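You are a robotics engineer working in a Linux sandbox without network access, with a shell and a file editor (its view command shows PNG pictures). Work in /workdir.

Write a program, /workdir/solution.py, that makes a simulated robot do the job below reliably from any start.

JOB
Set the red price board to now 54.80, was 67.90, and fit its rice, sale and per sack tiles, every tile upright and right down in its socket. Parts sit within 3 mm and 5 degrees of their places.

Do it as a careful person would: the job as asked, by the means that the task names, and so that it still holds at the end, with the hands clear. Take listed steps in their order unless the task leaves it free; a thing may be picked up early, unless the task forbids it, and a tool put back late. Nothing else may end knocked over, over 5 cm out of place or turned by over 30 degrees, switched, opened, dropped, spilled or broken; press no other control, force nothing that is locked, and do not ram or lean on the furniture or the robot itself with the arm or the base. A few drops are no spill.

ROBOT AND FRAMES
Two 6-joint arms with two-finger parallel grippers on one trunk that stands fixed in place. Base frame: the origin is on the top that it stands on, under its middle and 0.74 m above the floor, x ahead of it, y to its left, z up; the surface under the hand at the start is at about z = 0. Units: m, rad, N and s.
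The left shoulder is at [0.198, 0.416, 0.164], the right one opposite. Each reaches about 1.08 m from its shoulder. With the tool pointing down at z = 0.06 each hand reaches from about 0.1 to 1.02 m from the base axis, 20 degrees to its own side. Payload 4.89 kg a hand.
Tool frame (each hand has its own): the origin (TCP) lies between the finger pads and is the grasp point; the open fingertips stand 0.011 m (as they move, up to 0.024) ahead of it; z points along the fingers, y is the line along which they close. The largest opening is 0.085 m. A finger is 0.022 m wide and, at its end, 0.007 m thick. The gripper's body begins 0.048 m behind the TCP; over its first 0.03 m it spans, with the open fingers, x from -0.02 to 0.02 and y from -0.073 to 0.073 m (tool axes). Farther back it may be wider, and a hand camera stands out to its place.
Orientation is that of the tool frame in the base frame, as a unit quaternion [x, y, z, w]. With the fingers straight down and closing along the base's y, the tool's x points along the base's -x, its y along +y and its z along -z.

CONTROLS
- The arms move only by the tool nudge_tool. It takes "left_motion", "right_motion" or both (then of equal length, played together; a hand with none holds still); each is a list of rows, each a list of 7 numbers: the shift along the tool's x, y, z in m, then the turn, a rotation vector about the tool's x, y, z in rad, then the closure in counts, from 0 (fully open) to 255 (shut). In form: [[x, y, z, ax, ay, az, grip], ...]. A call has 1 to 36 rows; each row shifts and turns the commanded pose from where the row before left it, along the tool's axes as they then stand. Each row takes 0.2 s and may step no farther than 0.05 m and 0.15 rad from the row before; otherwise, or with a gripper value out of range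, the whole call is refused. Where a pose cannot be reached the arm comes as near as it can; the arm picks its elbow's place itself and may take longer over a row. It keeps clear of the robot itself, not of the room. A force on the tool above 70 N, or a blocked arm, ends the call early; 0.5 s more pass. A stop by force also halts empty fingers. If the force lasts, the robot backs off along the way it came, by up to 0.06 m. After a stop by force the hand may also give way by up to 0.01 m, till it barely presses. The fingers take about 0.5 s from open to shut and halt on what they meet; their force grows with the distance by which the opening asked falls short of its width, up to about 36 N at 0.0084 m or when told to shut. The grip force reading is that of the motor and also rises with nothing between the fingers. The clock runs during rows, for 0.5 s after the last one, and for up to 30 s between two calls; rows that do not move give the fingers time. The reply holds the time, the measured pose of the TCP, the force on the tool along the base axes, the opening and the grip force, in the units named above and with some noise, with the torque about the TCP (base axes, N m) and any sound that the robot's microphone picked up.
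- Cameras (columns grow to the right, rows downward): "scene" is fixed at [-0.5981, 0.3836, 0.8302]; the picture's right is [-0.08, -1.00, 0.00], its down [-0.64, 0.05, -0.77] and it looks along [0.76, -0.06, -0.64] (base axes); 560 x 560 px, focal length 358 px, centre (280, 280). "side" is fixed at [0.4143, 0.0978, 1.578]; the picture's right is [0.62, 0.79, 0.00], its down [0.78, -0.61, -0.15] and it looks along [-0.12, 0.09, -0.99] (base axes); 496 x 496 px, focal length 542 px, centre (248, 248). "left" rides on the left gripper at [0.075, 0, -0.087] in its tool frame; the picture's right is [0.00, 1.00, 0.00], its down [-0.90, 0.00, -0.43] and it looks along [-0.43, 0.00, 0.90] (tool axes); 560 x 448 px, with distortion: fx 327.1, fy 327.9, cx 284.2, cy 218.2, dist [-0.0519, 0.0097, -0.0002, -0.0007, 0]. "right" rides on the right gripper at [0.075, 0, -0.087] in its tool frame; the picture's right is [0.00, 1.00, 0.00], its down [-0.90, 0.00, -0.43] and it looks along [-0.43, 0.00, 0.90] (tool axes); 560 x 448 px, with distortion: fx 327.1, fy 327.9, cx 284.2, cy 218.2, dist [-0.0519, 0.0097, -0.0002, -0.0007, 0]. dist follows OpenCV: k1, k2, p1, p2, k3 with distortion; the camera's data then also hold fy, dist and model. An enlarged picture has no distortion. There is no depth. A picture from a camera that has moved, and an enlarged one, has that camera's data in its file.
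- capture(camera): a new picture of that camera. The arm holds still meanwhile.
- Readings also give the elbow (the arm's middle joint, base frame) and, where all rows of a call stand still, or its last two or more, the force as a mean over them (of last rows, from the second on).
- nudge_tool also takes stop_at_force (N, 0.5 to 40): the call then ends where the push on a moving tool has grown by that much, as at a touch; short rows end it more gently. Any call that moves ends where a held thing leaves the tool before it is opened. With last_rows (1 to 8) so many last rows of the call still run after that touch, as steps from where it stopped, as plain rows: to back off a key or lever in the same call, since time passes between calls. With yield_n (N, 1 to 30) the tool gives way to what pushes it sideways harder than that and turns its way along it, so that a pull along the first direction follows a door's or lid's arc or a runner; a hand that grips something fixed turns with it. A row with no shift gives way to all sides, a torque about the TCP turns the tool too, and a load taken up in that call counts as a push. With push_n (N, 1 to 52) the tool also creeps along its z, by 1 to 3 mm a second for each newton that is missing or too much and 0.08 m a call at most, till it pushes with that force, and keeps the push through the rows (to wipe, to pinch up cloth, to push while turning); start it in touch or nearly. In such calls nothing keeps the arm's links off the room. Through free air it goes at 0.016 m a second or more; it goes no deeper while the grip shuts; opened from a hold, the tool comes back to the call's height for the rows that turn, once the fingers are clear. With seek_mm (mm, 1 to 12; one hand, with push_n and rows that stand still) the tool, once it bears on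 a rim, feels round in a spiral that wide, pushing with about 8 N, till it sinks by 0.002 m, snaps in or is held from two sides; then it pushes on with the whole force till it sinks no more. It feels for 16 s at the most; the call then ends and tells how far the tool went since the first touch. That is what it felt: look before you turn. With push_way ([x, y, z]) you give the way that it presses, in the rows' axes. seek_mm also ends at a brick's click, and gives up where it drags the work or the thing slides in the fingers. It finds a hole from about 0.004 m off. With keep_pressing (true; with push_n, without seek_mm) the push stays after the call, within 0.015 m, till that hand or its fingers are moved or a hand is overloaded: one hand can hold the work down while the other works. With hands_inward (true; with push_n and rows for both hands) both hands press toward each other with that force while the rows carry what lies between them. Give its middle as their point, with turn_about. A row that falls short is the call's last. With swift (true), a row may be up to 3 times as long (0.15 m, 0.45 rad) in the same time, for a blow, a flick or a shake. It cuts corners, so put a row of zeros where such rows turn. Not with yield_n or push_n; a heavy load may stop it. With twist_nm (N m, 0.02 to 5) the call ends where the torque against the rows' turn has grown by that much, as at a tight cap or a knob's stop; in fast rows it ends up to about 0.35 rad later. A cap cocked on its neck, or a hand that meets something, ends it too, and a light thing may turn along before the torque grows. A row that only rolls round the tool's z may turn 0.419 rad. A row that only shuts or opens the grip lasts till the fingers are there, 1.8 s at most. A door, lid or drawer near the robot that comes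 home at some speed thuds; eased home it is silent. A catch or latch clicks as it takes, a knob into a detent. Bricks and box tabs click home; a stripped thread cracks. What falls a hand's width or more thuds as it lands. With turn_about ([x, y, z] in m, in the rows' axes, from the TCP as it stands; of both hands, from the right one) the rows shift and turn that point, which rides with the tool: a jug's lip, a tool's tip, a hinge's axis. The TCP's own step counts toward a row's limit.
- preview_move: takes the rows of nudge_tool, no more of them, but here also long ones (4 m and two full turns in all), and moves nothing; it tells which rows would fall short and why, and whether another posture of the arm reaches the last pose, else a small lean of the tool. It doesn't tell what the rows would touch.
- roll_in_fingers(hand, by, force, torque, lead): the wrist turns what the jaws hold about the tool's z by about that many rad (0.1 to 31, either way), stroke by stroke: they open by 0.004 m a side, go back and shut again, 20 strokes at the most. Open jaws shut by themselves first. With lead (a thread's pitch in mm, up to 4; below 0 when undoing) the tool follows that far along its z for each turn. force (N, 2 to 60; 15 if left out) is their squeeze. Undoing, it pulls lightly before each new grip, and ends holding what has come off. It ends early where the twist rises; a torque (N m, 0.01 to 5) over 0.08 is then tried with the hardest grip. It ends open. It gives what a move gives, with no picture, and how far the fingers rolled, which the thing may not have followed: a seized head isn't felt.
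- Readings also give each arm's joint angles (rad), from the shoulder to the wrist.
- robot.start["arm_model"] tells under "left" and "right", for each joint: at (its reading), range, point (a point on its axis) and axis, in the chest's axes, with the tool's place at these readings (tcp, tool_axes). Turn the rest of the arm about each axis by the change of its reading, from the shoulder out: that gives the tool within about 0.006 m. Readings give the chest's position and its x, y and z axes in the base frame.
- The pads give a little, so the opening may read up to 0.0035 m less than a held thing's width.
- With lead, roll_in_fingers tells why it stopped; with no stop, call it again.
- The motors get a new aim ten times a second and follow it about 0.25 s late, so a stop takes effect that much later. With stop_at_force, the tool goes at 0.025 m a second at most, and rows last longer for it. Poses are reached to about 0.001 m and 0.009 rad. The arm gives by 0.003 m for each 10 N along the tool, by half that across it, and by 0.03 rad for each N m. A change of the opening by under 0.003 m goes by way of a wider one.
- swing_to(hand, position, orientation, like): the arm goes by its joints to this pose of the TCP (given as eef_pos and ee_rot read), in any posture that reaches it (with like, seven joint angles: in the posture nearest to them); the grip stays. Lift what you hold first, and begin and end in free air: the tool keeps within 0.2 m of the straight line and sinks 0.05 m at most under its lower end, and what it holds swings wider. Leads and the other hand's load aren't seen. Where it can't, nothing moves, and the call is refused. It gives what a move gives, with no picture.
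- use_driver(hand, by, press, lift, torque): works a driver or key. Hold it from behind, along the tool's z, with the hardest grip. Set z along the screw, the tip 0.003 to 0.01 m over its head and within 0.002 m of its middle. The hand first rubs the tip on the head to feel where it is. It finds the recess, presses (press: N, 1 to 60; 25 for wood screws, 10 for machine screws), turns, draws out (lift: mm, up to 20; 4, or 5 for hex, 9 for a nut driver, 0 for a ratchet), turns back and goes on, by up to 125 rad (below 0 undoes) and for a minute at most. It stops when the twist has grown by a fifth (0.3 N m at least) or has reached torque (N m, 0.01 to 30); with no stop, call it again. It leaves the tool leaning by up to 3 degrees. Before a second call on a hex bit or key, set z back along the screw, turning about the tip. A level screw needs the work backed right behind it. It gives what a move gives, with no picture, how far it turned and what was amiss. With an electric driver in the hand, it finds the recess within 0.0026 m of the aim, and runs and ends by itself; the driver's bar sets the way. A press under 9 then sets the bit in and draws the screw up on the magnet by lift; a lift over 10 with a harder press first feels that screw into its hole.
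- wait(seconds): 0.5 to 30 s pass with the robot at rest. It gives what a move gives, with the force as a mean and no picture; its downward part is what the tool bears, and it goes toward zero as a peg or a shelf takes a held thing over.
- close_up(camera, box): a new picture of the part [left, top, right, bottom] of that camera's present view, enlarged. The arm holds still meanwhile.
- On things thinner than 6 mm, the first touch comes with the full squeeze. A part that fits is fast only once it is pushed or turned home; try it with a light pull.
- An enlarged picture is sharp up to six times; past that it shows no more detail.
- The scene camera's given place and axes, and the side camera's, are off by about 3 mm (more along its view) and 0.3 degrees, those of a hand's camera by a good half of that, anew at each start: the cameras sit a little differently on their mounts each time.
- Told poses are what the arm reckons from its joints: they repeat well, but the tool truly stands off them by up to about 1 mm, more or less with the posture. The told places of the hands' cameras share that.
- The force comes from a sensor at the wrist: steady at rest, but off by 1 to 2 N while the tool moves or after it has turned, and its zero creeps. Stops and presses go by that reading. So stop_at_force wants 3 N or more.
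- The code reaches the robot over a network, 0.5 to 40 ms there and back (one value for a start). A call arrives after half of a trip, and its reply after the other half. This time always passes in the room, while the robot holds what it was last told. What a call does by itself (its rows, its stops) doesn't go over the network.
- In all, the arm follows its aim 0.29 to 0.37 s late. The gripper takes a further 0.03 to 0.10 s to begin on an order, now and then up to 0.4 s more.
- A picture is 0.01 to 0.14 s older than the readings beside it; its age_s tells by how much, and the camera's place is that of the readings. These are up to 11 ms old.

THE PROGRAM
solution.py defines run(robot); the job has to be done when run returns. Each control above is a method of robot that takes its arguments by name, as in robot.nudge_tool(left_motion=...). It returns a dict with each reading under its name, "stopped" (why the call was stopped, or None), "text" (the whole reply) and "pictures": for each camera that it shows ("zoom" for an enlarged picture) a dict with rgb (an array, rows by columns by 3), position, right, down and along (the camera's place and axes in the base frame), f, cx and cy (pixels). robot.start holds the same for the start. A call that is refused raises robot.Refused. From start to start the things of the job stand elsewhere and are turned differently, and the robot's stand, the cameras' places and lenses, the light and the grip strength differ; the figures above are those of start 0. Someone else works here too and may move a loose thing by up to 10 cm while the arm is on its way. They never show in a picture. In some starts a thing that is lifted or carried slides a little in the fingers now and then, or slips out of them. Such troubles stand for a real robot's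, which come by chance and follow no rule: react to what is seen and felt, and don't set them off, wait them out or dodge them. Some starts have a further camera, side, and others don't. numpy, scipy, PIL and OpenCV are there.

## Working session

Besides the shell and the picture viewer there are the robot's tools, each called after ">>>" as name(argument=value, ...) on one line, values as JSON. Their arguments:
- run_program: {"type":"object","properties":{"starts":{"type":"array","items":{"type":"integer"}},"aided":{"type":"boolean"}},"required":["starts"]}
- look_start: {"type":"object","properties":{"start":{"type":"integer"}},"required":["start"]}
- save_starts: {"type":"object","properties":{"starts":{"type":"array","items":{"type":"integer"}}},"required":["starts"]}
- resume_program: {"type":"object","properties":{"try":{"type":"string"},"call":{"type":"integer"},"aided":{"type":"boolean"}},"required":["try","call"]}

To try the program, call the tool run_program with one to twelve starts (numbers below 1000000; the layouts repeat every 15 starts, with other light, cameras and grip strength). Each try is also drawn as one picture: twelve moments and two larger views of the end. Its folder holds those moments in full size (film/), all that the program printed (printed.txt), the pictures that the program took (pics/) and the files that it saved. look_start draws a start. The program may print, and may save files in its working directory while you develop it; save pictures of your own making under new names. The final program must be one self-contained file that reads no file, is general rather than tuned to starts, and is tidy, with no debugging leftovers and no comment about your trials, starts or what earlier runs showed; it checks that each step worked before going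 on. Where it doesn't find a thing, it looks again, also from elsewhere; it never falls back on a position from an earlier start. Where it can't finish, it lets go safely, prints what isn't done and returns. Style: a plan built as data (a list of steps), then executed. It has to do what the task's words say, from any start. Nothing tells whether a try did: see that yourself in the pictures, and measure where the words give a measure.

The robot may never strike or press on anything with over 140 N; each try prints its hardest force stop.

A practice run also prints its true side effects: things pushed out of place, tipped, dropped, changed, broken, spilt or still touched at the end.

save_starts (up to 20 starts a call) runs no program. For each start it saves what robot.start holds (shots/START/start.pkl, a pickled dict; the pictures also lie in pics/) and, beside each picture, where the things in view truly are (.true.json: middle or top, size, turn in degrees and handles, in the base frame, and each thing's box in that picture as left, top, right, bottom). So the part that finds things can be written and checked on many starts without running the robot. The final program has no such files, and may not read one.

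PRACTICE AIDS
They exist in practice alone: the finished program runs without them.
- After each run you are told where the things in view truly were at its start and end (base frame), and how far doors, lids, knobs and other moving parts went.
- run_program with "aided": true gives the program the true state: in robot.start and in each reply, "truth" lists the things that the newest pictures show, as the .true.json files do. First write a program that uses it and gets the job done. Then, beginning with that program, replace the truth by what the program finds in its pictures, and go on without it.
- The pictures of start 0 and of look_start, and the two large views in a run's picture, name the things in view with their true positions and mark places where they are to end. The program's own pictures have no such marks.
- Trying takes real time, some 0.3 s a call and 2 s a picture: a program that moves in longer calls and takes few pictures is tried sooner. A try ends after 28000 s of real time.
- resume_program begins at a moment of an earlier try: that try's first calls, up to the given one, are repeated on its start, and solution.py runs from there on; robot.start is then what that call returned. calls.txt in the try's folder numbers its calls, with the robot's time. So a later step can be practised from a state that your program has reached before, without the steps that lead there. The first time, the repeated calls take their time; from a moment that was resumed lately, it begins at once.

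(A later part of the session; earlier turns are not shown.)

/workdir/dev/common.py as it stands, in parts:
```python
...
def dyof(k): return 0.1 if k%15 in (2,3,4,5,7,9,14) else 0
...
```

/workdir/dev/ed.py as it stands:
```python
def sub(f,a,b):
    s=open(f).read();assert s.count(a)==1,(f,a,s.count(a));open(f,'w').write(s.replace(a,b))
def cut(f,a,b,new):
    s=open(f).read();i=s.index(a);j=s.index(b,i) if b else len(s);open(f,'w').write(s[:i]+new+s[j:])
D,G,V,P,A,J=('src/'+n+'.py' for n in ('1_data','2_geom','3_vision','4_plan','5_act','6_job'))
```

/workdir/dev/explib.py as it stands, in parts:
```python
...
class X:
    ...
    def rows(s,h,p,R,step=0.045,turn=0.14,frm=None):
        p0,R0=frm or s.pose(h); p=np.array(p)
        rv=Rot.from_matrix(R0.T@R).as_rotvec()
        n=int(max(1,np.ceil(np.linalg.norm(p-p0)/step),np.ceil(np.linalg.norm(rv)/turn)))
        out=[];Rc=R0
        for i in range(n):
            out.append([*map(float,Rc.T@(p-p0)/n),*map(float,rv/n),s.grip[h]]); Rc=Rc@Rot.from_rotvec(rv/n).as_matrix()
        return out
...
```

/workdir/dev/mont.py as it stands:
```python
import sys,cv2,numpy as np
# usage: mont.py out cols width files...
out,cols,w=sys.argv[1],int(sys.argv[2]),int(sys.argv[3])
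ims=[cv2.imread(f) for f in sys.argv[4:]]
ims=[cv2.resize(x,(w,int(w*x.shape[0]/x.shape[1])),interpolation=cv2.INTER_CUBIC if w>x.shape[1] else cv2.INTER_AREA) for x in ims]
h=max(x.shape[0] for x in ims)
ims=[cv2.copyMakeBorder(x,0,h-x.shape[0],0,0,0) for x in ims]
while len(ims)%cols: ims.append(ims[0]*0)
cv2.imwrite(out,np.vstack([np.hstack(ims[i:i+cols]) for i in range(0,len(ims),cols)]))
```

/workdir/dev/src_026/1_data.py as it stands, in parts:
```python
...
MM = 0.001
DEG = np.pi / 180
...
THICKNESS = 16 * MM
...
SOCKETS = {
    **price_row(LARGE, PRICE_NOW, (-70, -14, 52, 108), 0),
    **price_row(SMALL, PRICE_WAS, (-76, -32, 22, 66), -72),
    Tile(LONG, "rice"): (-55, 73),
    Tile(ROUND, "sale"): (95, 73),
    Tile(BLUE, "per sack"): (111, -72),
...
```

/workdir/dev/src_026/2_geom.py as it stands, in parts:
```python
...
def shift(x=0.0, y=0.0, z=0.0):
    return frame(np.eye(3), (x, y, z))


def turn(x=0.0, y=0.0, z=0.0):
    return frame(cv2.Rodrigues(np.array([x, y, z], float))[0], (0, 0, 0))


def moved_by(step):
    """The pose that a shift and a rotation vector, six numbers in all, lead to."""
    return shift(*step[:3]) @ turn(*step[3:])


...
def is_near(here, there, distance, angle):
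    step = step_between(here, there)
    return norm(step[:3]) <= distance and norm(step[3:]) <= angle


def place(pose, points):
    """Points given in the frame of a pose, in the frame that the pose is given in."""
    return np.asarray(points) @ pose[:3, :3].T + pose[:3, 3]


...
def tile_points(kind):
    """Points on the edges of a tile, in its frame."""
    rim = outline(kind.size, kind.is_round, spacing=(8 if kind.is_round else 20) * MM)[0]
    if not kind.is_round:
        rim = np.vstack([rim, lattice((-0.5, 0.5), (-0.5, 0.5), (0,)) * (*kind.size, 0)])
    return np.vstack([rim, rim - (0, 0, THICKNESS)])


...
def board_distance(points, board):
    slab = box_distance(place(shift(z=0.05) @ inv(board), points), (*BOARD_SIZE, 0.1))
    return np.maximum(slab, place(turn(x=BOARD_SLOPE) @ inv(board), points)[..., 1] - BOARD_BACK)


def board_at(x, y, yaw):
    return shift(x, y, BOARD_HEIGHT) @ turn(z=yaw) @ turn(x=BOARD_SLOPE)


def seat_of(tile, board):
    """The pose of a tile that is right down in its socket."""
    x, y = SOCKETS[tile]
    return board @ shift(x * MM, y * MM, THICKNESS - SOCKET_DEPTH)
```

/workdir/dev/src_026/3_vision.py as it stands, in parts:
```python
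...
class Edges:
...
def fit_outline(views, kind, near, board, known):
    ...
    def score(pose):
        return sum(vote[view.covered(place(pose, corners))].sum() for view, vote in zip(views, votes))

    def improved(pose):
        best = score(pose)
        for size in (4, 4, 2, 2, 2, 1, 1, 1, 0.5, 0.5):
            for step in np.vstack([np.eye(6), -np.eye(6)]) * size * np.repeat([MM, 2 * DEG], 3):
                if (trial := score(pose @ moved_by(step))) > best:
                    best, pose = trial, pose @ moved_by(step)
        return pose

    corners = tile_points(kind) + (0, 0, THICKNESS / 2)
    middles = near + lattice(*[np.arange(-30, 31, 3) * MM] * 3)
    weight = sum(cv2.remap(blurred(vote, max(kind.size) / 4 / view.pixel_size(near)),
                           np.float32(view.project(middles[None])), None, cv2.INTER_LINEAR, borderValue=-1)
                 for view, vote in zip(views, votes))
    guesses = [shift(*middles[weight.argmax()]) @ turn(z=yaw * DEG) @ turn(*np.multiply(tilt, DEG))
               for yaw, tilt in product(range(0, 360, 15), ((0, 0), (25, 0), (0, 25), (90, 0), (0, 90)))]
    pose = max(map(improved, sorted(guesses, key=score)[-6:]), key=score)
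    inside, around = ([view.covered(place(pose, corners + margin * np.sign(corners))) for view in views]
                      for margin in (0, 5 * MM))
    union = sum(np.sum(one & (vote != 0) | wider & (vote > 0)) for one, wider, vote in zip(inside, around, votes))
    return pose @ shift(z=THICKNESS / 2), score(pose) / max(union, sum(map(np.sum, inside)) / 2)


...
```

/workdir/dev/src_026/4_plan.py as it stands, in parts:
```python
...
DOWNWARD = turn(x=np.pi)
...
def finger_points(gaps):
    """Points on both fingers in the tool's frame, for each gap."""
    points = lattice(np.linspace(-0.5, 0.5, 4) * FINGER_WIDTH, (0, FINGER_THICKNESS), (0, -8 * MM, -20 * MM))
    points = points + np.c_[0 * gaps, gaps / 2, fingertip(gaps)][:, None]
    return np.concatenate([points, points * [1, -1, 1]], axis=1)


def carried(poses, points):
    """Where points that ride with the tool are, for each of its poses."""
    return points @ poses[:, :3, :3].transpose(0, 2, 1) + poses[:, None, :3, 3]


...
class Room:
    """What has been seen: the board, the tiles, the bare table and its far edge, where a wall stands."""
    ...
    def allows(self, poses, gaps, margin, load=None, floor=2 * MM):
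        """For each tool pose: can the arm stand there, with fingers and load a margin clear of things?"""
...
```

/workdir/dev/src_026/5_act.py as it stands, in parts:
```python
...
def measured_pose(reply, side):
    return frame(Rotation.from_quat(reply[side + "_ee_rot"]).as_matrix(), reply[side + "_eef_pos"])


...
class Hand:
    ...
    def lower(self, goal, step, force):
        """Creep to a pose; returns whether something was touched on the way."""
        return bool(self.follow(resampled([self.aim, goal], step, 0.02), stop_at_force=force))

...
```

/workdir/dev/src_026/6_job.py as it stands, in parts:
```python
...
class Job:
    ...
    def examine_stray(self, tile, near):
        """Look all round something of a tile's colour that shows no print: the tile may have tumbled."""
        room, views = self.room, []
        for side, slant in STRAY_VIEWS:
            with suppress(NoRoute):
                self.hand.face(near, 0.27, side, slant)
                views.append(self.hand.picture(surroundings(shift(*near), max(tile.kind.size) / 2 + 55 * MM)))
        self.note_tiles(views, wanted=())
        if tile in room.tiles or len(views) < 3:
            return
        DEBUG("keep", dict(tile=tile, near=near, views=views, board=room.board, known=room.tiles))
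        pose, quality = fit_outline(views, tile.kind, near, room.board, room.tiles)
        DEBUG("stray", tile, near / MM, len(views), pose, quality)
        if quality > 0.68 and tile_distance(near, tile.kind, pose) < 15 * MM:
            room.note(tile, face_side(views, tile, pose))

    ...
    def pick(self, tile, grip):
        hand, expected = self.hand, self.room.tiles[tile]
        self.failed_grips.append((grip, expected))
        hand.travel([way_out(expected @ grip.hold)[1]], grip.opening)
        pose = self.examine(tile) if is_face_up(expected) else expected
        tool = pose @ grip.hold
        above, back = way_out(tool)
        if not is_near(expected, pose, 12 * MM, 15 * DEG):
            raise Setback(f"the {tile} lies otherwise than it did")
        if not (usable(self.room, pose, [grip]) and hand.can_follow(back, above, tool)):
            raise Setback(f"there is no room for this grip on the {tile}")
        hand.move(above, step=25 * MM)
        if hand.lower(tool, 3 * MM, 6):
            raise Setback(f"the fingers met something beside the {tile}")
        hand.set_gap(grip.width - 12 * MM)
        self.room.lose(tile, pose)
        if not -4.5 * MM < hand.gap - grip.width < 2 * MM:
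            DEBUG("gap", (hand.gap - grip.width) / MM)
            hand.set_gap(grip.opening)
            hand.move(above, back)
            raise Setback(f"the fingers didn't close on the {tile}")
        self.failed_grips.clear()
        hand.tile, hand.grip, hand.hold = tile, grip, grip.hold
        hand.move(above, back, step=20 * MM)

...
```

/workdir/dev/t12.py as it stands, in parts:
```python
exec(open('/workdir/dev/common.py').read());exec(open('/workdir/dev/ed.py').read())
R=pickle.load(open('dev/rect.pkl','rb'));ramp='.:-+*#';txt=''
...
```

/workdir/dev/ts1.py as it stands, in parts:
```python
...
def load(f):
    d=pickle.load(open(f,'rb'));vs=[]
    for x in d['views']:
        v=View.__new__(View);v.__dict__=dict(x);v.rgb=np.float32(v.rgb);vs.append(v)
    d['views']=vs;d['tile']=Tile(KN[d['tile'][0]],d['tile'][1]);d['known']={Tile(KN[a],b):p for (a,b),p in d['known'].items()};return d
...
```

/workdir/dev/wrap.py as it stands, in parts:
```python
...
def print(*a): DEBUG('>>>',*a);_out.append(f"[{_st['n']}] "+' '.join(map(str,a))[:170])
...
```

>>> run_program(starts=[37,38,39], aided=true)

```text
start 37: the program ran to its end; ended at 889 s after 533 calls; force stops 0; side effects: none; picture: runs/027_start37/film.png
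truly, at the start (base frame, m): large five tile middle [0.362, 0.786, 0.009], turned -45.0 degrees; large four tile middle [0.335, 0.692, 0.009], turned -97.0 degrees; large eight tile middle [0.218, 0.703, 0.009], turned -7.0 degrees; large zero tile middle [0.361, 0.941, 0.009], turned -82.0 degrees; small six tile middle [0.368, 0.314, 0.009], turned -88.0 degrees; small seven tile middle [0.179, 0.27, 0.009], turned -139.0 degrees; small nine tile middle [0.136, 0.137, 0.009], turned -87.0 degrees; small zero tile middle [0.138, 0.199, 0.009], turned -56.0 degrees; rice name tile middle [0.527, 0.815, 0.008], turned -53.0 degrees; per sack tile middle [0.437, 0.193, 0.008], turned -161.0 degrees; round sale tile middle [0.464, 0.296, 0.008], turned 143.0 degrees; long tongue middle [0.37, 0.055, 0.006], turned -90.0 degrees; large three tile middle [0.21, 0.88, 0.009], turned -100.0 degrees; short tongue middle [0.365, -0.03, 0.006], turned -90.0 degrees; large six tile middle [0.21, 0.795, 0.009], turned -102.0 degrees; small two tile middle [0.275, 0.155, 0.009], turned -65.0 degrees
truly, at the end (base frame, m): large five tile middle [0.289, 0.57, 0.061], turned -90.0 degrees; large four tile middle [0.289, 0.514, 0.061], turned -90.0 degrees; large eight tile middle [0.289, 0.448, 0.061], turned -90.0 degrees; large zero tile middle [0.289, 0.392, 0.061], turned -90.0 degrees; small six tile middle [0.221, 0.576, 0.036], turned -90.0 degrees; small seven tile middle [0.166, 0.407, 0.009], turned -77.0 degrees; small nine tile middle [0.221, 0.478, 0.036], turned -90.0 degrees; small zero tile middle [0.221, 0.434, 0.036], turned -90.0 degrees; rice name tile middle [0.358, 0.555, 0.085], turned -90.0 degrees; per sack tile middle [0.221, 0.389, 0.035],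 turned -90.0 degrees; round sale tile middle [0.358, 0.405, 0.085], turned -90.0 degrees; large six tile middle [0.21, 0.795, 0.009], turned -102.0 degrees; large three tile middle [0.21, 0.88, 0.009], turned -100.0 degrees; price board middle [0.292, 0.5, 0.047], turned -90.0 degrees; slipper sign middle [0.22, -0.435, 0.018], turned -84.0 degrees
tile: the large '8' tile slipped out of the fingers
DROP 0
[126] Trying to fit the large '0' tile: the large '0' tile slipped out of the fingers
DROP 6
[175] Trying to fit the small '6' tile: the small '6' tile slipped out of the fingers
DROP 7
[222] Trying to fit the small '7' tile: the small '7' tile slipped out of the fingers
[225] Trying to fit the small '7' tile: there is no way to grip the small '7' tile
[228] Trying to fit the small '7' tile: there is no way to grip the small '7' tile
[231] Trying to fit the small '7' tile: there is no way to grip the small '7' tile
[234] Trying to fit the small '7' tile: there is no way to grip the small '7' tile
[237] Trying to fit the small '7' tile: there is no way to grip the small '7' tile
DROP 9
[249] Trying to fit the small '9' tile: the small '9' tile slipped out of the fingers
DROP 0
[296] Trying to fit the small '0' tile: the small '0' tile slipped out of the fingers
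DROP rice
[329] Trying to fit the long 'rice' tile: the long 'rice' tile slipped out of the fingers
DROP sale
[363] Trying to fit the round 'sale' tile: the round 'sale' tile slipped out of the fingers
[464] Trying to fit the round 'sale' tile: the round 'sale' tile lies otherwise than it did
DROP per sack
[496] Trying to fit the blue 'per sack' tile: the blue 'per sack' tile slipped out of the fingers
[530] Trying to see that the board reads right: not in place: small '7' tile
[533] Not done: fit the small '7' tile
[533] Not done: see that the board reads right

start 38: the program ran to its end; ended at 932 s after 570 calls; force stops 0; side effects: none; picture: runs/027_start38/film.png
truly, at the start (base frame, m): large five tile middle [0.376, 0.678, 0.009], turned -85.0 degrees; large four tile middle [0.372, 0.605, 0.009], turned 92.0 degrees; large eight tile middle [0.039, 0.633, 0.009], turned 28.0 degrees; large zero tile middle [0.389, 0.813, 0.009], turned 76.0 degrees; small six tile middle [0.315, 0.118, 0.009], turned -108.0 degrees; small seven tile middle [0.089, 0.314, 0.009], turned -129.0 degrees; small nine tile middle [0.085, 0.159, 0.009], turned 179.0 degrees; small zero tile middle [0.245, 0.12, 0.009], turned 110.0 degrees; rice name tile middle [0.461, 0.672, 0.008], turned -78.0 degrees; per sack tile middle [0.387, 0.065, 0.008], turned -30.0 degrees; round sale tile middle [0.454, 0.2, 0.008], turned 121.0 degrees; long tongue middle [0.37, -0.045, 0.006], turned -90.0 degrees; large three tile middle [0.21, 0.78, 0.009], turned -100.0 degrees; small two tile middle [0.275, 0.055, 0.009], turned -65.0 degrees; small one tile middle [0.275, 0.2, 0.009], turned -98.0 degrees; short tongue middle [0.365, -0.13, 0.006], turned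 -90.0 degrees
truly, at the end (base frame, m): large five tile middle [0.289, 0.47, 0.061], turned -90.0 degrees; large four tile middle [0.289, 0.414, 0.061], turned -90.0 degrees; large eight tile middle [0.289, 0.348, 0.061], turned -90.0 degrees; large zero tile middle [0.289, 0.292, 0.061], turned -90.0 degrees; small six tile middle [0.221, 0.476, 0.036], turned -90.0 degrees; small seven tile middle [0.221, 0.432, 0.036], turned -90.0 degrees; small nine tile middle [0.165, 0.366, 0.009], turned 139.0 degrees; small zero tile middle [0.221, 0.334, 0.036], turned -90.0 degrees; rice name tile middle [0.358, 0.455, 0.085], turned -90.0 degrees; per sack tile middle [0.221, 0.289, 0.035], turned -90.0 degrees; round sale tile middle [0.358, 0.305, 0.085], turned -90.0 degrees; large three tile middle [0.21, 0.78, 0.009], turned -100.0 degrees; large six tile middle [0.21, 0.695, 0.009], turned -102.0 degrees
 the fingers
DROP 6
[196] Trying to fit the small '6' tile: the small '6' tile slipped out of the fingers
DROP 7
[237] Trying to fit the small '7' tile: the small '7' tile slipped out of the fingers
DROP 9
[284] Trying to fit the small '9' tile: the small '9' tile slipped out of the fingers
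[290] Trying to fit the small '9' tile: there is no room for this grip on the small '9' tile
[296] Trying to fit the small '9' tile: the fingers met something beside the small '9' tile
[303] Trying to fit the small '9' tile: the fingers met something beside the small '9' tile
[310] Trying to fit the small '9' tile: the fingers met something beside the small '9' tile
[317] Trying to fit the small '9' tile: the fingers met something beside the small '9' tile
DROP 0
[330] Trying to fit the small '0' tile: the small '0' tile slipped out of the fingers
DROP rice
[396] Trying to fit the long 'rice' tile: the long 'rice' tile slipped out of the fingers
[414] Trying to fit the long 'rice' tile: there is no way to grip the long 'rice' tile
DROP sale
[480] Trying to fit the round 'sale' tile: the round 'sale' tile slipped out of the fingers
[486] Trying to fit the round 'sale' tile: the round 'sale' tile is no longer where it was
DROP per sack
[535] Trying to fit the blue 'per sack' tile: the blue 'per sack' tile slipped out of the fingers
[568] Trying to see that the board reads right: not in place: small '9' tile
[570] Not done: fit the small '9' tile
[570] Not done: see that the board reads right

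start 39: the program ran to its end; ended at 1629 s after 949 calls; force stops 0; side effects: none; picture: runs/027_start39/film.png
truly, at the start (base frame, m): large five tile middle [0.332, 0.775, 0.009], turned 133.0 degrees; large four tile middle [0.243, 0.699, 0.009], turned -26.0 degrees; large eight tile middle [0.119, 0.656, 0.009], turned 57.0 degrees; large zero tile middle [0.421, 0.854, 0.009], turned 43.0 degrees; small six tile middle [0.208, 0.245, 0.009], turned -140.0 degrees; small seven tile middle [0.19, 0.313, 0.009], turned 14.0 degrees; small nine tile middle [0.1, 0.174, 0.009], turned -18.0 degrees; small zero tile middle [0.114, 0.274, 0.009], turned 51.0 degrees; rice name tile middle [0.476, 0.684, 0.008], turned -138.0 degrees; per sack tile middle [0.412, 0.274, 0.008], turned -109.0 degrees; round sale tile middle [0.497, 0.339, 0.008], turned -173.0 degrees; long tongue middle [0.37, 0.055, 0.006], turned -90.0 degrees; short tongue middle [0.365, -0.03, 0.006], turned -90.0 degrees; large three tile middle [0.21, 0.88, 0.009], turned -100.0 degrees; small two tile middle [0.275, 0.155, 0.009], turned -65.0 degrees; stand post middle [0.455, -0.211, 0.009], turned -180.0 degrees
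truly, at the end (base frame, m): large five tile middle [0.289, 0.57, 0.061], turned -90.0 degrees; large four tile middle [0.289, 0.515, 0.061], turned -90.0 degrees; large eight tile middle [0.289, 0.449, 0.061], turned -90.0 degrees; large zero tile middle [0.289, 0.393, 0.061], turned -90.0 degrees; small six tile middle [0.221, 0.576, 0.036], turned -90.0 degrees; small seven tile middle [0.221, 0.532, 0.036], turned -91.0 degrees; small nine tile middle [0.149, 0.431, 0.009], turned -91.0 degrees; small zero tile middle [0.221, 0.434, 0.036], turned -90.0 degrees; rice name tile middle [0.358, 0.555, 0.085], turned -90.0 degrees; per sack tile middle [0.221, 0.39, 0.035], turned -90.0 degrees; round sale tile middle [0.358, 0.406, 0.085], turned -90.0 degrees; large six tile middle [0.21, 0.795, 0.009], turned -102.0 degrees; large three tile middle [0.21, 0.88, 0.009], turned -100.0 degrees; price board middle [0.292, 0.5, 0.047], turned -90.0 degrees
 room for this grip on the large '8' tile
DROP 0
[177] Trying to fit the large '0' tile: the large '0' tile slipped out of the fingers
DROP 6
[210] Trying to fit the small '6' tile: the small '6' tile slipped out of the fingers
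DROP 7
[349] Trying to fit the small '7' tile: the small '7' tile slipped out of the fingers
[383] Trying to fit the small '7' tile: there is no room for this grip on the small '7' tile
DROP 9
[444] Trying to fit the small '9' tile: the small '9' tile slipped out of the fingers
[465] Trying to fit the small '9' tile: there is no way to grip the small '9' tile
[490] Trying to fit the small '9' tile: there is no way to grip the small '9' tile
[515] Trying to fit the small '9' tile: there is no way to grip the small '9' tile
[541] Trying to fit the small '9' tile: there is no way to grip the small '9' tile
[740] Trying to fit the small '9' tile: the fingers met something beside the small '9' tile
DROP 0
[767] Trying to fit the small '0' tile: the small '0' tile slipped out of the fingers
DROP rice
[801] Trying to fit the long 'rice' tile: the long 'rice' tile slipped out of the fingers
DROP sale
[848] Trying to fit the round 'sale' tile: the round 'sale' tile slipped out of the fingers
DROP per sack
[881] Trying to fit the blue 'per sack' tile: the blue 'per sack' tile slipped out of the fingers
[947] Trying to see that the board reads right: not in place: small '9' tile
[949] Not done: fit the small '9' tile
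[949] Not done: see that the board reads right
```

```bash
cd /workdir && for s in 37 38 39; do echo == $s; grep -v "sits\|  fit\|~force\|touched\|socket\|inhand\|lowered\|released" runs/027_start$s/log.txt | sed 's/nudge_tool stopped in row \([0-9]*\).*\(\[[-0-9., ]*\]\) \[\]/row \1 \2/' | cut -c1-130 > /tmp/l$s; done; awk -F'[[ ]' '$2>=210 && $2<=228' /tmp/l37;  awk -F'[[ ]' '$2>=355 && $2<=470' /tmp/l37; echo; awk -F'[[ ]' '($2>=280 && $2<=317)||($2>=390 && $2<=460)' /tmp/l38; echo; awk -F'[[ ]' '($2>=440 && $2<=745)' /tmp/l39
```

```text
== 37
== 38
== 39
[211 352s] grip small '7' tile G(270,35,5) False
[214 356s] examine small '7' tile @[180.3 270.8  16. ]/-139/0 [ 0.5  1.2  0.  -0.  -0.   0.1]
[221 368s] >>> DROP small '7' tile @[289.1 439.9 120.5]/-104/14
[222 369s] >>> Trying to fit the small '7' tile: the small '7' tile slipped out of the fingers
[225 372s] search small '7' tile @[166.7 407.1  16. ]/-77/0
[225 372s] >>> Trying to fit the small '7' tile: there is no way to grip the small '7' tile
[228 375s] search small '7' tile @[167.2 407.7  16. ]/-77/0
[228 375s] >>> Trying to fit the small '7' tile: there is no way to grip the small '7' tile
[355 577s] examine round 'sale' tile @[466.  297.3  16. ]/143/0 [0.2 0.7 0.  0.  0.  0.1]
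[362 591s]    ~ nudge_tool None [-0.2, -0.5, -2.9] ['heard: thud']
[362 591s] >>> DROP round 'sale' tile @[398.4 420.2 149.9]/-135/13
[363 592s] >>> Trying to fit the round 'sale' tile: the round 'sale' tile slipped out of the fingers
[366 595s] search round 'sale' tile None
[381 619s] stray round 'sale' tile [433.9 411.6  10. ] 5 @[437.4 410.8  13.5]/20/32 0.97
[381 619s] grip round 'sale' tile G(30,150,5) True
[393 643s]    ~ row 14 [0.2, 0.4, 1.7]
[393 643s] laid @[522.1 485.5  20.8]/0/90 [ 0.7  0.6 -1.4  0.1 -0.4  0.2]
[398 650s] search round 'sale' tile None
[414 675s] stray round 'sale' tile [522.3 495.3  10. ] 5 @[522.2 494.9  15. ]/158/0 0.99
[414 675s] grip round 'sale' tile G(90,-128,5) True
[425 703s]    ~ row 15 [0.1, 0.0, 0.4]
[425 703s] laid @[611.9 439.5  20.8]/0/90 [ 0.2  1.8 -1.5  0.   0.2 -0.2]
[430 711s] search round 'sale' tile None
[446 736s] stray round 'sale' tile [613.4 450.1  10. ] 5 @[609.7 441.1  20.6]/-2/89 0.98
[446 736s] grip round 'sale' tile G(90,-30,5) True
[457 761s]    ~ row 15 [0.1, 0.4, 0.1]
[457 761s] laid @[611.9 387.6  16. ]/0/0 [ 0.1  1.8  1.  -0.3  0.1  0.1]
[460 766s] grip round 'sale' tile G(0,20,5) False
[464 776s] examine round 'sale' tile @[611.9 387.6  16. ]/0/0 [  0.6   2.4   0.   -0.    0.  -90.9]
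[464 776s] >>> Trying to fit the round 'sale' tile: the round 'sale' tile lies otherwise than it did
[464 776s] grip round 'sale' tile G(0,20,5) False
[467 781s] examine round 'sale' tile @[612.5 389.9  16. ]/-91/0 [-0.8  0.4  0.   0.   0.  -0.1]

[283 462s] >>> DROP small '9' tile @[253.2 364.4  96.7]/-104/20
[284 463s] >>> Trying to fit the small '9' tile: the small '9' tile slipped out of the fingers
[287 465s] search small '9' tile @[162.9 366.4  16. ]/137/0
[287 465s] grip small '9' tile G(180,-30,3) True
[290 472s] examine small '9' tile @[162.9 366.4  16. ]/137/0 [-2.3  0.6 -0.   0.  -0.   0.2]
[290 472s] >>> Trying to fit the small '9' tile: there is no room for this grip on the small '9' tile
[290 472s] grip small '9' tile G(0,40,3) True
[293 480s] examine small '9' tile @[164.2 364.4  16. ]/138/0 [ 1.2 -1.   0.  -0.   0.   0.2]
[296 485s]    ~ row 9 [-1.0, 0.5, 0.5]
[296 485s] >>> Trying to fit the small '9' tile: the fingers met something beside the small '9' tile
[297 486s] grip small '9' tile G(0,40,3) True
[300 488s] examine small '9' tile @[164. 366.  16.]/138/0 [ 0.4 -0.  -0.  -0.  -0.   0. ]
[303 493s]    ~ row 9 [-0.3, -0.2, -0.1]
[303 493s] >>> Trying to fit the small '9' tile: the fingers met something beside the small '9' tile
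[304 495s] grip small '9' tile G(0,40,3) True
[307 497s] examine small '9' tile @[163.7 366.3  16. ]/138/0 [-0.  -0.   0.  -0.   0.  -0.1]
[310 501s]    ~ row 9 [-0.3, 0.7, 1.0]
[310 501s] >>> Trying to fit the small '9' tile: the fingers met something beside the small '9' tile
[311 503s] grip small '9' tile G(0,40,3) True
[314 505s] examine small '9' tile @[163.7 366.3  16. ]/138/0 [-0.1  0.1  0.   0.  -0.   0.1]
[317 509s]    ~ row 9 [0.1, 0.3, 0.0]
[317 509s] >>> Trying to fit the small '9' tile: the fingers met something beside the small '9' tile
[395 639s]    ~ nudge_tool None [-0.4, 0.2, -0.4] ['heard: thud']
[395 639s] >>> DROP long 'rice' tile @[414.7 479.7 150.1]/-89/17
[396 640s] >>> Trying to fit the long 'rice' tile: the long 'rice' tile slipped out of the fingers
[399 644s] search long 'rice' tile None
[414 668s] stray long 'rice' tile [447.6 490.6  10. ] 5 @[440.8 488.7   6. ]/-96/16 0.91
[414 668s] >>> Trying to fit the long 'rice' tile: there is no way to grip the long 'rice' tile
[417 672s] search long 'rice' tile None
[432 696s] stray long 'rice' tile [447.4 489.5  10. ] 5 @[440.9 488.9   4. ]/83/15 0.91
[432 696s] grip long 'rice' tile G(0,-126,5) True
[443 720s]    ~ row 7 [0.4, -0.3, -0.6]
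[443 720s] laid @[582.5 440.9  66.5]/90/55 [12.8  0.  -0.9  0.2 -0.1 -0. ]
[448 728s] search long 'rice' tile @[570.4 508.2  16. ]/-106/0
[448 728s] grip long 'rice' tile G(0,10,5) False
[451 732s] examine long 'rice' tile @[570.4 508.2  16. ]/-106/0 [ 1.2 -0.3  0.   0.   0.   0.1]

[443 749s] >>> DROP small '9' tile @[286.2 442.7 123.9]/-100/18
[444 750s] >>> Trying to fit the small '9' tile: the small '9' tile slipped out of the fingers
[447 752s] search small '9' tile None
[451 755s] preview refused
[465 785s] stray small '9' tile [169.6 431.5  24.6] 5 @[149.8 428.6  17. ]/84/8 0.70
[465 785s] >>> Trying to fit the small '9' tile: there is no way to grip the small '9' tile
[469 798s] search small '9' tile None
[472 801s] search small '9' tile None
[476 804s] preview refused
[490 835s] stray small '9' tile [169.3 432.6  24.5] 5 @[149.8 428.8  16.8]/86/8 0.69
[490 835s] >>> Trying to fit the small '9' tile: there is no way to grip the small '9' tile
[494 847s] search small '9' tile None
[497 850s] search small '9' tile None
[501 854s] preview refused
[515 884s] stray small '9' tile [169.3 431.7  24.5] 5 @[149.8 429.3  16.7]/85/7 0.72
[515 884s] >>> Trying to fit the small '9' tile: there is no way to grip the small '9' tile
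[519 897s] search small '9' tile None
[522 900s] search small '9' tile None
[526 903s] preview refused
[541 935s] stray small '9' tile [169.4 430.5  24.5] 5 @[149.2 428.4  16.6]/-94/9 0.70
[541 935s] >>> Trying to fit the small '9' tile: there is no way to grip the small '9' tile
[545 947s] search small '9' tile None
[548 950s] search small '9' tile None
[566 984s] stray small '9' tile [227.3 623.1  10. ] 5 @[223.5 615.5  48.6]/96/12 0.25
[581 1013s] stray small '9' tile [300.7 611.3  72.2] 5 @[290.8 582.4  61.3]/38/82 0.00
[596 1042s] stray small '9' tile [302.3 631.1  10. ] 5 @[294.7 609.2  58.8]/-63/21 0.36
[611 1067s] stray small '9' tile [424.2 589.2  10. ] 5 @[411.  560.6  10.3]/177/13 0.23
[614 1071s] search small '9' tile None
[631 1102s] stray small '9' tile [220.4 977.3  10. ] 5 @[ 190.  1018.1   29.3]/45/22 0.60
[634 1108s] search small '9' tile None
[652 1142s] stray small '9' tile [404.4 620.3 110. ] 5 @[420.5 588.4  66.5]/116/67 0.06
[655 1146s] search small '9' tile None
[670 1169s] stray small '9' tile [403.7 421.1  10. ] 5 @[401.4 414.    6. ]/-170/34 0.26
[685 1193s] stray small '9' tile [404.1 427.5 110. ] 5 @[417.7 467.7  73.3]/5/94 0.01
[700 1218s] stray small '9' tile [403.7 484.  109.8] 5 @[410.  531.3  60.6]/-133/105 0.07
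[715 1242s] stray small '9' tile [405.  538.  110.2] 5 @[414.9 557.4  66. ]/-21/104 0.02
[718 1247s] search small '9' tile None
[733 1273s] stray small '9' tile [ 410.5 -137.7   10. ] 5 @[ 397.5 -139.5    0.5]/-144/79 0.70
[733 1273s] grip small '9' tile G(0,150,5) True
[740 1289s]    ~ row 3 [0.3, 0.0, 1.6]
[740 1289s] >>> Trying to fit the small '9' tile: the fingers met something beside the small '9' tile
[741 1290s] grip small '0' tile G(0,40,5) True
[745 1296s] examine small '0' tile @[116.2 273.   16. ]/51/0 [-1.4  1.4 -0.  -0.   0.   0.2]
```

```bash
cd /workdir && for d in runs/0{0,1}* runs/02{0,1,2}*; do [ -f $d/log.txt ] && grep -q "slipped" $d/log.txt && { echo $d; grep -v "sits\|  fit\|~force" $d/log.txt | grep -B1 -A2 "slipped" | cut -c1-110; }; done 2>/dev/null | head -90
```

```text
runs/012_start8
[236 346s]    ~ nudge_tool stopped in row 8 (left hand): the held thing left the tool; the commanded pose is n
[236 346s] >>> the large '0' tile slipped out of the fingers
[240 350s] found large '0' tile @[405.1 799.5  16. ]/80/0
[240 350s] grip large '0' tile G(180,20,5) False
runs/015_start126
[301 542s]    ~ nudge_tool stopped in row 11 (left hand): the held thing left the tool; the commanded pose is 
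[301 542s] >>> Trying to fit the small '0' tile: the small '0' tile slipped out of the fingers
[305 547s] search small '0' tile @[154.1 205.9  16. ]/-15/0
[305 547s] grip small '0' tile G(180,42,5) False
runs/015_start127
[75 111s]    ~ nudge_tool stopped in row 9 (left hand): the held thing left the tool; the commanded pose is no
[75 111s] >>> Trying to fit the large '8' tile: the large '8' tile slipped out of the fingers
[78 114s] search large '8' tile @[248.3 687.4  16. ]/-15/0
[78 114s] grip large '8' tile G(270,20,5) False
runs/017_start121
[460 719s]    ~ nudge_tool stopped in row 10 (left hand): the held thing left the tool; the commanded pose is 
[460 719s] >>> Trying to fit the long 'rice' tile: the long 'rice' tile slipped out of the fingers
[464 725s] search long 'rice' tile @[498.2 620.9  16. ]/-96/0
[464 725s] grip long 'rice' tile G(0,10,5) False
runs/017_start123
[57 89s]    ~ nudge_tool stopped in row 8 (left hand): the held thing left the tool; the commanded pose is now
[57 89s] >>> Trying to fit the large '4' tile: the large '4' tile slipped out of the fingers
[61 92s] search large '4' tile @[360.6 724.8  16. ]/-110/0
[61 92s] grip large '4' tile G(270,20,5) False
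--
[257 412s]    ~ nudge_tool stopped in row 8 (left hand): the held thing left the tool; the commanded pose is n
[257 412s] >>> Trying to fit the blue 'per sack' tile: the blue 'per sack' tile slipped out of the fingers
[261 416s] search blue 'per sack' tile @[464.7 335.7  16. ]/-4/0
[261 416s] grip blue 'per sack' tile G(270,42,5) False
runs/021_start136
[230 389s]    ~ nudge_tool stopped in row 12 (left hand): the held thing left the tool; the commanded pose is 
[230 389s] >>> Trying to fit the long 'rice' tile: the long 'rice' tile slipped out of the fingers
[233 393s] search long 'rice' tile @[479.9 499.5  16. ]/-87/0
[233 393s] grip long 'rice' tile G(0,10,5) False
runs/022_start136
[55 309s]    ~ nudge_tool stopped in row 5 (left hand): the held thing left the tool; the commanded pose is no
[55 309s] >>> Trying to fit the small '7' tile: the small '7' tile slipped out of the fingers
[59 313s] search small '7' tile @[162.2 310.2  16. ]/-30/0
[59 313s] grip small '7' tile G(180,30,3) True
```

```bash
cd /workdir && python - <<'E'
exec(open('/workdir/dev/common.py').read())
c=pickle.load(open('runs/027_start38/calls.pkl','rb'))
for i in (296,303,310):
    n,k,r=c[i-1];p0=measured_pose(c[i-2][2],'left');g=p0.copy()
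    for row in k['left_motion']: g=g@moved_by(np.array(row[:6]))
    p=measured_pose(r,'left');print(len(k['left_motion']),(p-g)[:3,3]*1e3,r['stopped'][:260]); 
    f=carried(p[None],finger_points(np.array([r['left_finger_gap']])))[0];print(f.min(0)*1e3,f.max(0)*1e3,board_distance(f,board_at(.291,.4,-90*DEG)).min()*1e3)
E
ls runs/027_start38/pics | grep zoom.png | sort -n | awk -F_ '$1>300 && $1<380' | tr '\n' ' '
```

```text
9 [-0.42  0.14  2.2 ] stopped in row 9 (left hand): the force on the tool changed by as much as was asked; the commanded pose now lies on the row's line, as far along as the tool got
[132.4  332.65  13.36] [195.99 398.45  43.  ] 2.70659984228909
9 [-0.42  0.18  1.99] stopped in row 9 (left hand): the force on the tool changed by as much as was asked; the commanded pose now lies on the row's line, as far along as the tool got
[131.6  333.55  12.76] [195.19 399.35  42.4 ] 3.663566024913259
9 [-0.12 -0.38  2.69] stopped in row 9 (left hand): the force on the tool changed by as much as was asked; the commanded pose now lies on the row's line, as far along as the tool got
[132.2  332.45  13.36] [195.79 398.25  43.  ] 2.894538366446278
315_zoom.png 330_zoom.png 334_zoom.png 341_zoom.png 348_zoom.png 355_zoom.png 364_zoom.png 379_zoom.png 
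```

```bash
cd /workdir && python dev/mont.py view/s2.png 2 560 runs/027_start38/pics/{341,348}_zoom.png
```

```text
(no output)
```

View /workdir/view/s2.png

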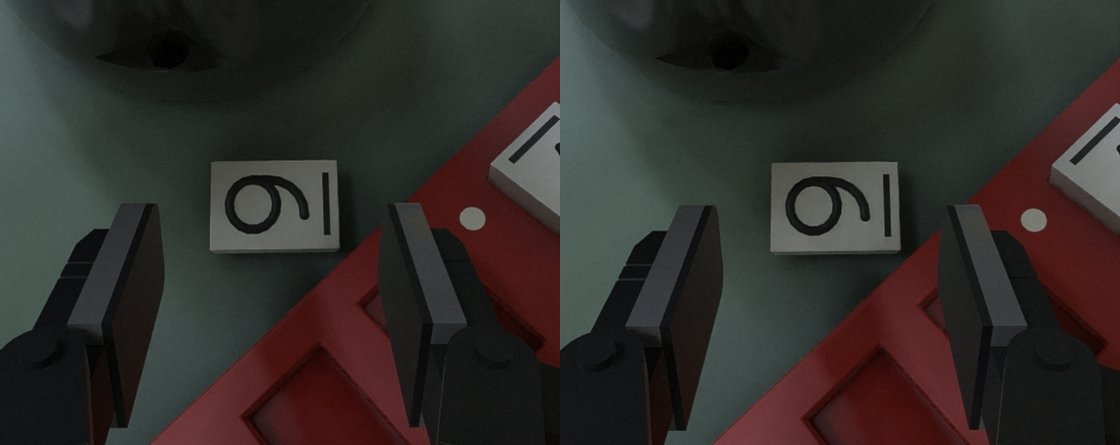

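```bash
cd /workdir && cat > dev/td1.py <<'E'
exec(open('/workdir/dev/common.py').read())
room=Room();room.far_edge=.68;room.board=board_at(.291,.5,-90*DEG)
for t in list(SOCKETS)[:6]: room.tiles[t]=seat_of(t,room.board)
print(place(room.board,[[0,-.105,0]]))
fp=finger_points(np.array([0.]))[0]
att=[(a,l,s) for a in range(-90,91,15) for l in (0,10,20,30,40,50,60) for s in range(0,360,45)]
A=np.array([turn(z=a*DEG)@turn(y=l*DEG)@turn(z=s*DEG)@DOWNWARD for a,l,s in att])
P=carried(A,fp);low=np.array([p[p[:,2]<p[:,2].min()+1e-3].mean(0) for p in P])
for y in (.30,.33,.36,.39,.41,.43,.46,.49,.52):
  out=[]
  for z in (.015,.010):
    for x in np.arange(.08,.2,.002):
        T=A.copy();T[:,:3,3]=np.array([x,y,z])-low
        ok=room.allows(T,0.,1*MM)
        if ok.any(): out.append((round(x*1e3),round(np.hypot(x-.06,y-.42)*1e3),[att[i] for i in np.nonzero(ok)[0][:3]]));break
  print(y,out)
E
python dev/td1.py
```

```text
[[0.19 0.5  0.02]]
0.3 [(80, 122, [(-90, 30, 0), (-90, 30, 45), (-90, 30, 90)]), (80, 122, [(-90, 30, 0), (-90, 30, 45), (-90, 30, 90)])]
0.33 [(130, 114, [(-75, 60, 180), (-60, 60, 180), (-45, 60, 180)]), (126, 112, [(-75, 60, 180), (-60, 60, 180), (-45, 60, 180)])]
0.36 [(150, 108, [(-30, 60, 180), (-15, 60, 180)]), (148, 107, [(-45, 60, 180), (-30, 50, 90), (-30, 50, 270)])]
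0.39 [(162, 106, [(-60, 50, 90), (-60, 50, 270), (-60, 60, 180)]), (160, 104, [(-75, 50, 90), (-75, 50, 270), (-60, 50, 90)])]
0.41 [(174, 114, [(-75, 50, 90), (-75, 50, 270), (-75, 60, 180)]), (172, 112, [(-75, 60, 180), (-60, 40, 90), (-60, 40, 270)])]
0.43 [(178, 118, [(-60, 50, 0), (-60, 50, 180), (-45, 50, 0)]), (176, 116, [(-60, 50, 0), (-60, 50, 180)])]
0.46 [(166, 113, [(75, 60, 180)]), (166, 113, [(60, 50, 180)])]
0.49 [(140, 106, [(30, 50, 180), (60, 60, 180), (75, 50, 90)]), (138, 105, [(30, 50, 180), (75, 50, 90), (75, 50, 270)])]
0.52 [(114, 114, [(45, 60, 180), (60, 60, 180), (75, 60, 180)]), (110, 112, [(45, 60, 180), (60, 50, 90), (60, 50, 270)])]
```

```bash
cd /workdir && python - <<'E'
exec(open('/workdir/dev/common.py').read())
tot=over=0
for d in sorted(glob.glob('runs/01[2357]_*')+glob.glob('runs/02[012]_*')):
    try:c=pickle.load(open(d+'/calls.pkl','rb'))
    except: continue
    dy=dyof(int(d.split('start')[1]));nud=[(i,k,r) for i,(n,k,r) in enumerate(c) if n=='nudge_tool' and 'left_motion' in k]
    for j in range(2,len(nud)-2):
        i,k,r=nud[j];rows=np.array(k['left_motion'])
        if np.abs(rows[:,:6]).max()<1e-6 and r['left_gripper_force']>15 and nud[j-1][2]['left_gripper_force']<10:
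            p=measured_pose(nud[j+1][2],'left');p0=measured_pose(r,'left');rr=np.array(nud[j+2][1]['left_motion']);ps=[]
            for row in rr: p=p@moved_by(row[:6]);ps.append(place(p,[0,0,.02]))
            ps=np.array(ps);q=ps[4:10];o=(q[:,0]<.39)&(abs(q[:,1]-.4-dy)<.14);tot+=1;over+=o.mean() if len(o) else 0
            e=nud[j+2][2]
            if e['stopped'] and 'left the tool' in e['stopped']: print(d,(p0[:3,3]*1e3).round(),'->',(np.array(e['left_eef_pos'])*1e3).round(),'t',round(e['time']-r['time'],1),len(rr),e['stopped'][8:17])
print(tot,over/tot)
E
```

```text
runs/012_start8 [389. 817.  31.] -> [455. 689. 105.] t 4.4 27 in row 8 
runs/015_start126 [110. 178.  32.] -> [178. 227.  89.] t 5.0 17 in row 11
runs/015_start127 [217. 707.  33.] -> [312. 608. 149.] t 4.5 16 in row 9 
runs/017_start121 [526. 734.  33.] -> [450. 522. 141.] t 4.7 12 in row 10
runs/017_start123 [351. 729.  33.] -> [369. 594. 159.] t 4.3 10 in row 8 
runs/017_start123 [460. 276.  33.] -> [390. 339. 158.] t 4.4 17 in row 8 
runs/021_start136 [524. 733.  32.] -> [392. 456. 158.] t 5.6 12 in row 12
runs/022_start136 [150. 342.  26.] -> [165. 329.  74.] t 2.7 5 in row 5 
262 0.3543256997455471
```

```bash
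cd /workdir && python - <<'E'
exec(open('dev/ed.py').read())
cut(V,"    def improved(pose):","    corners = tile_points(kind) + (0, 0, THICKNESS / 2)",'''    def above_table(pose):
        return shift(z=max(0, -place(pose, corners)[:, 2].min())) @ pose

    def improved(pose):
        best = score(pose)
        for size in (4, 4, 2, 2, 2, 1, 1, 1, 0.5, 0.5):
            for step in np.vstack([np.eye(6), -np.eye(6)]) * size * np.repeat([MM, 2 * DEG], 3):
                trial = above_table(pose @ moved_by(step))
                if (result := score(trial)) > best:
                    best, pose = result, trial
        return pose

''')
sub(V,"sorted(guesses, key=score)[-6:]","sorted(map(above_table, guesses), key=score)[-6:]")
sub(J,"quality > 0.68 and","quality > 0.75 and")
sub(J,"        if hand.lower(tool, 3 * MM, 6):\n","        if hand.lower(tool, 3 * MM, 6) and not is_near(hand.pose, tool, 3 * MM, 2 * DEG):\n")
E
grep -h "stray" runs/027*/log.txt | awk '$NF>0.55' | cut -c1-100; python dev/ts1.py view/s1.png runs/027_start37/stray381.pkl runs/027_start38/stray{414,432}.pkl runs/027_start39/stray{465,733}.pkl
```

```text
[381 619s] stray round 'sale' tile [433.9 411.6  10. ] 5 @[437.4 410.8  13.5]/20/32 0.97
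[414 675s] stray round 'sale' tile [522.3 495.3  10. ] 5 @[522.2 494.9  15. ]/158/0 0.99
[446 736s] stray round 'sale' tile [613.4 450.1  10. ] 5 @[609.7 441.1  20.6]/-2/89 0.98
[414 668s] stray long 'rice' tile [447.6 490.6  10. ] 5 @[440.8 488.7   6. ]/-96/16 0.91
[432 696s] stray long 'rice' tile [447.4 489.5  10. ] 5 @[440.9 488.9   4. ]/83/15 0.91
[127 200s] stray large '8' tile [193.3 463.6  33.2] 5 @[165.4 462.8  26. ]/-91/17 0.75
[259 411s] stray small '6' tile [337.8 313.5  10. ] 5 @[336.6 318.8  16.8]/92/11 0.89
[291 466s] stray small '6' tile [368.2 177.4  10. ] 5 @[377.7 177.3  14.1]/2/84 0.83
[367 604s] stray small '7' tile [208.7 340.7  10. ] 5 @[208.1 333.7  13. ]/83/93 0.88
[465 785s] stray small '9' tile [169.6 431.5  24.6] 5 @[149.8 428.6  17. ]/84/8 0.70
[490 835s] stray small '9' tile [169.3 432.6  24.5] 5 @[149.8 428.8  16.8]/86/8 0.69
[515 884s] stray small '9' tile [169.3 431.7  24.5] 5 @[149.8 429.3  16.7]/85/7 0.72
[541 935s] stray small '9' tile [169.4 430.5  24.5] 5 @[149.2 428.4  16.6]/-94/9 0.70
[631 1102s] stray small '9' tile [220.4 977.3  10. ] 5 @[ 190.  1018.1   29.3]/45/22 0.60
[733 1273s] stray small '9' tile [ 410.5 -137.7   10. ] 5 @[ 397.5 -139.5    0.5]/-144/79 0.70
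[899 1544s] stray blue 'per sack' tile [413.2 289.4  10. ] 5 @[402.9 295.5  13.6]/-113/89 0.84
runs/027_start37/stray381.pkl round 'sale' tile 0.98 [432.91 411.37   8.  ] [-0. -0. -1.] [ 0.36 -0.93  0.  ] [([0.432, 0.411, 0.008], -71.0)] 0.9
runs/027_start38/stray414.pkl long 'rice' tile 0.9 [443.9  488.89   9.23] [ 0.   -0.02 -1.  ] [ 0.05  1.   -0.02] [([0.449, 0.49, 0.008], -91.0)] 1.0
runs/027_start38/stray432.pkl long 'rice' tile 0.9 [443.44 488.9    9.23] [ 0.   -0.02 -1.  ] [ 0.05  1.   -0.02] [([0.449, 0.49, 0.008], -91.0)] 0.9
runs/027_start39/stray465.pkl small '9' tile 0.69 [148.85 430.01  10.77] [-0.14  0.   -0.99] [ 0.03  1.   -0.  ] [([0.149, 0.431, 0.009], -91.0)] 0.9
runs/027_start39/stray733.pkl small '9' tile 0.64 [ 401.59 -144.18    8.72] [ 0.   -0.03 -1.  ] [ 1.    0.09 -0.  ] [([0.149, 0.431, 0.009], -91.0)] 0.8
```

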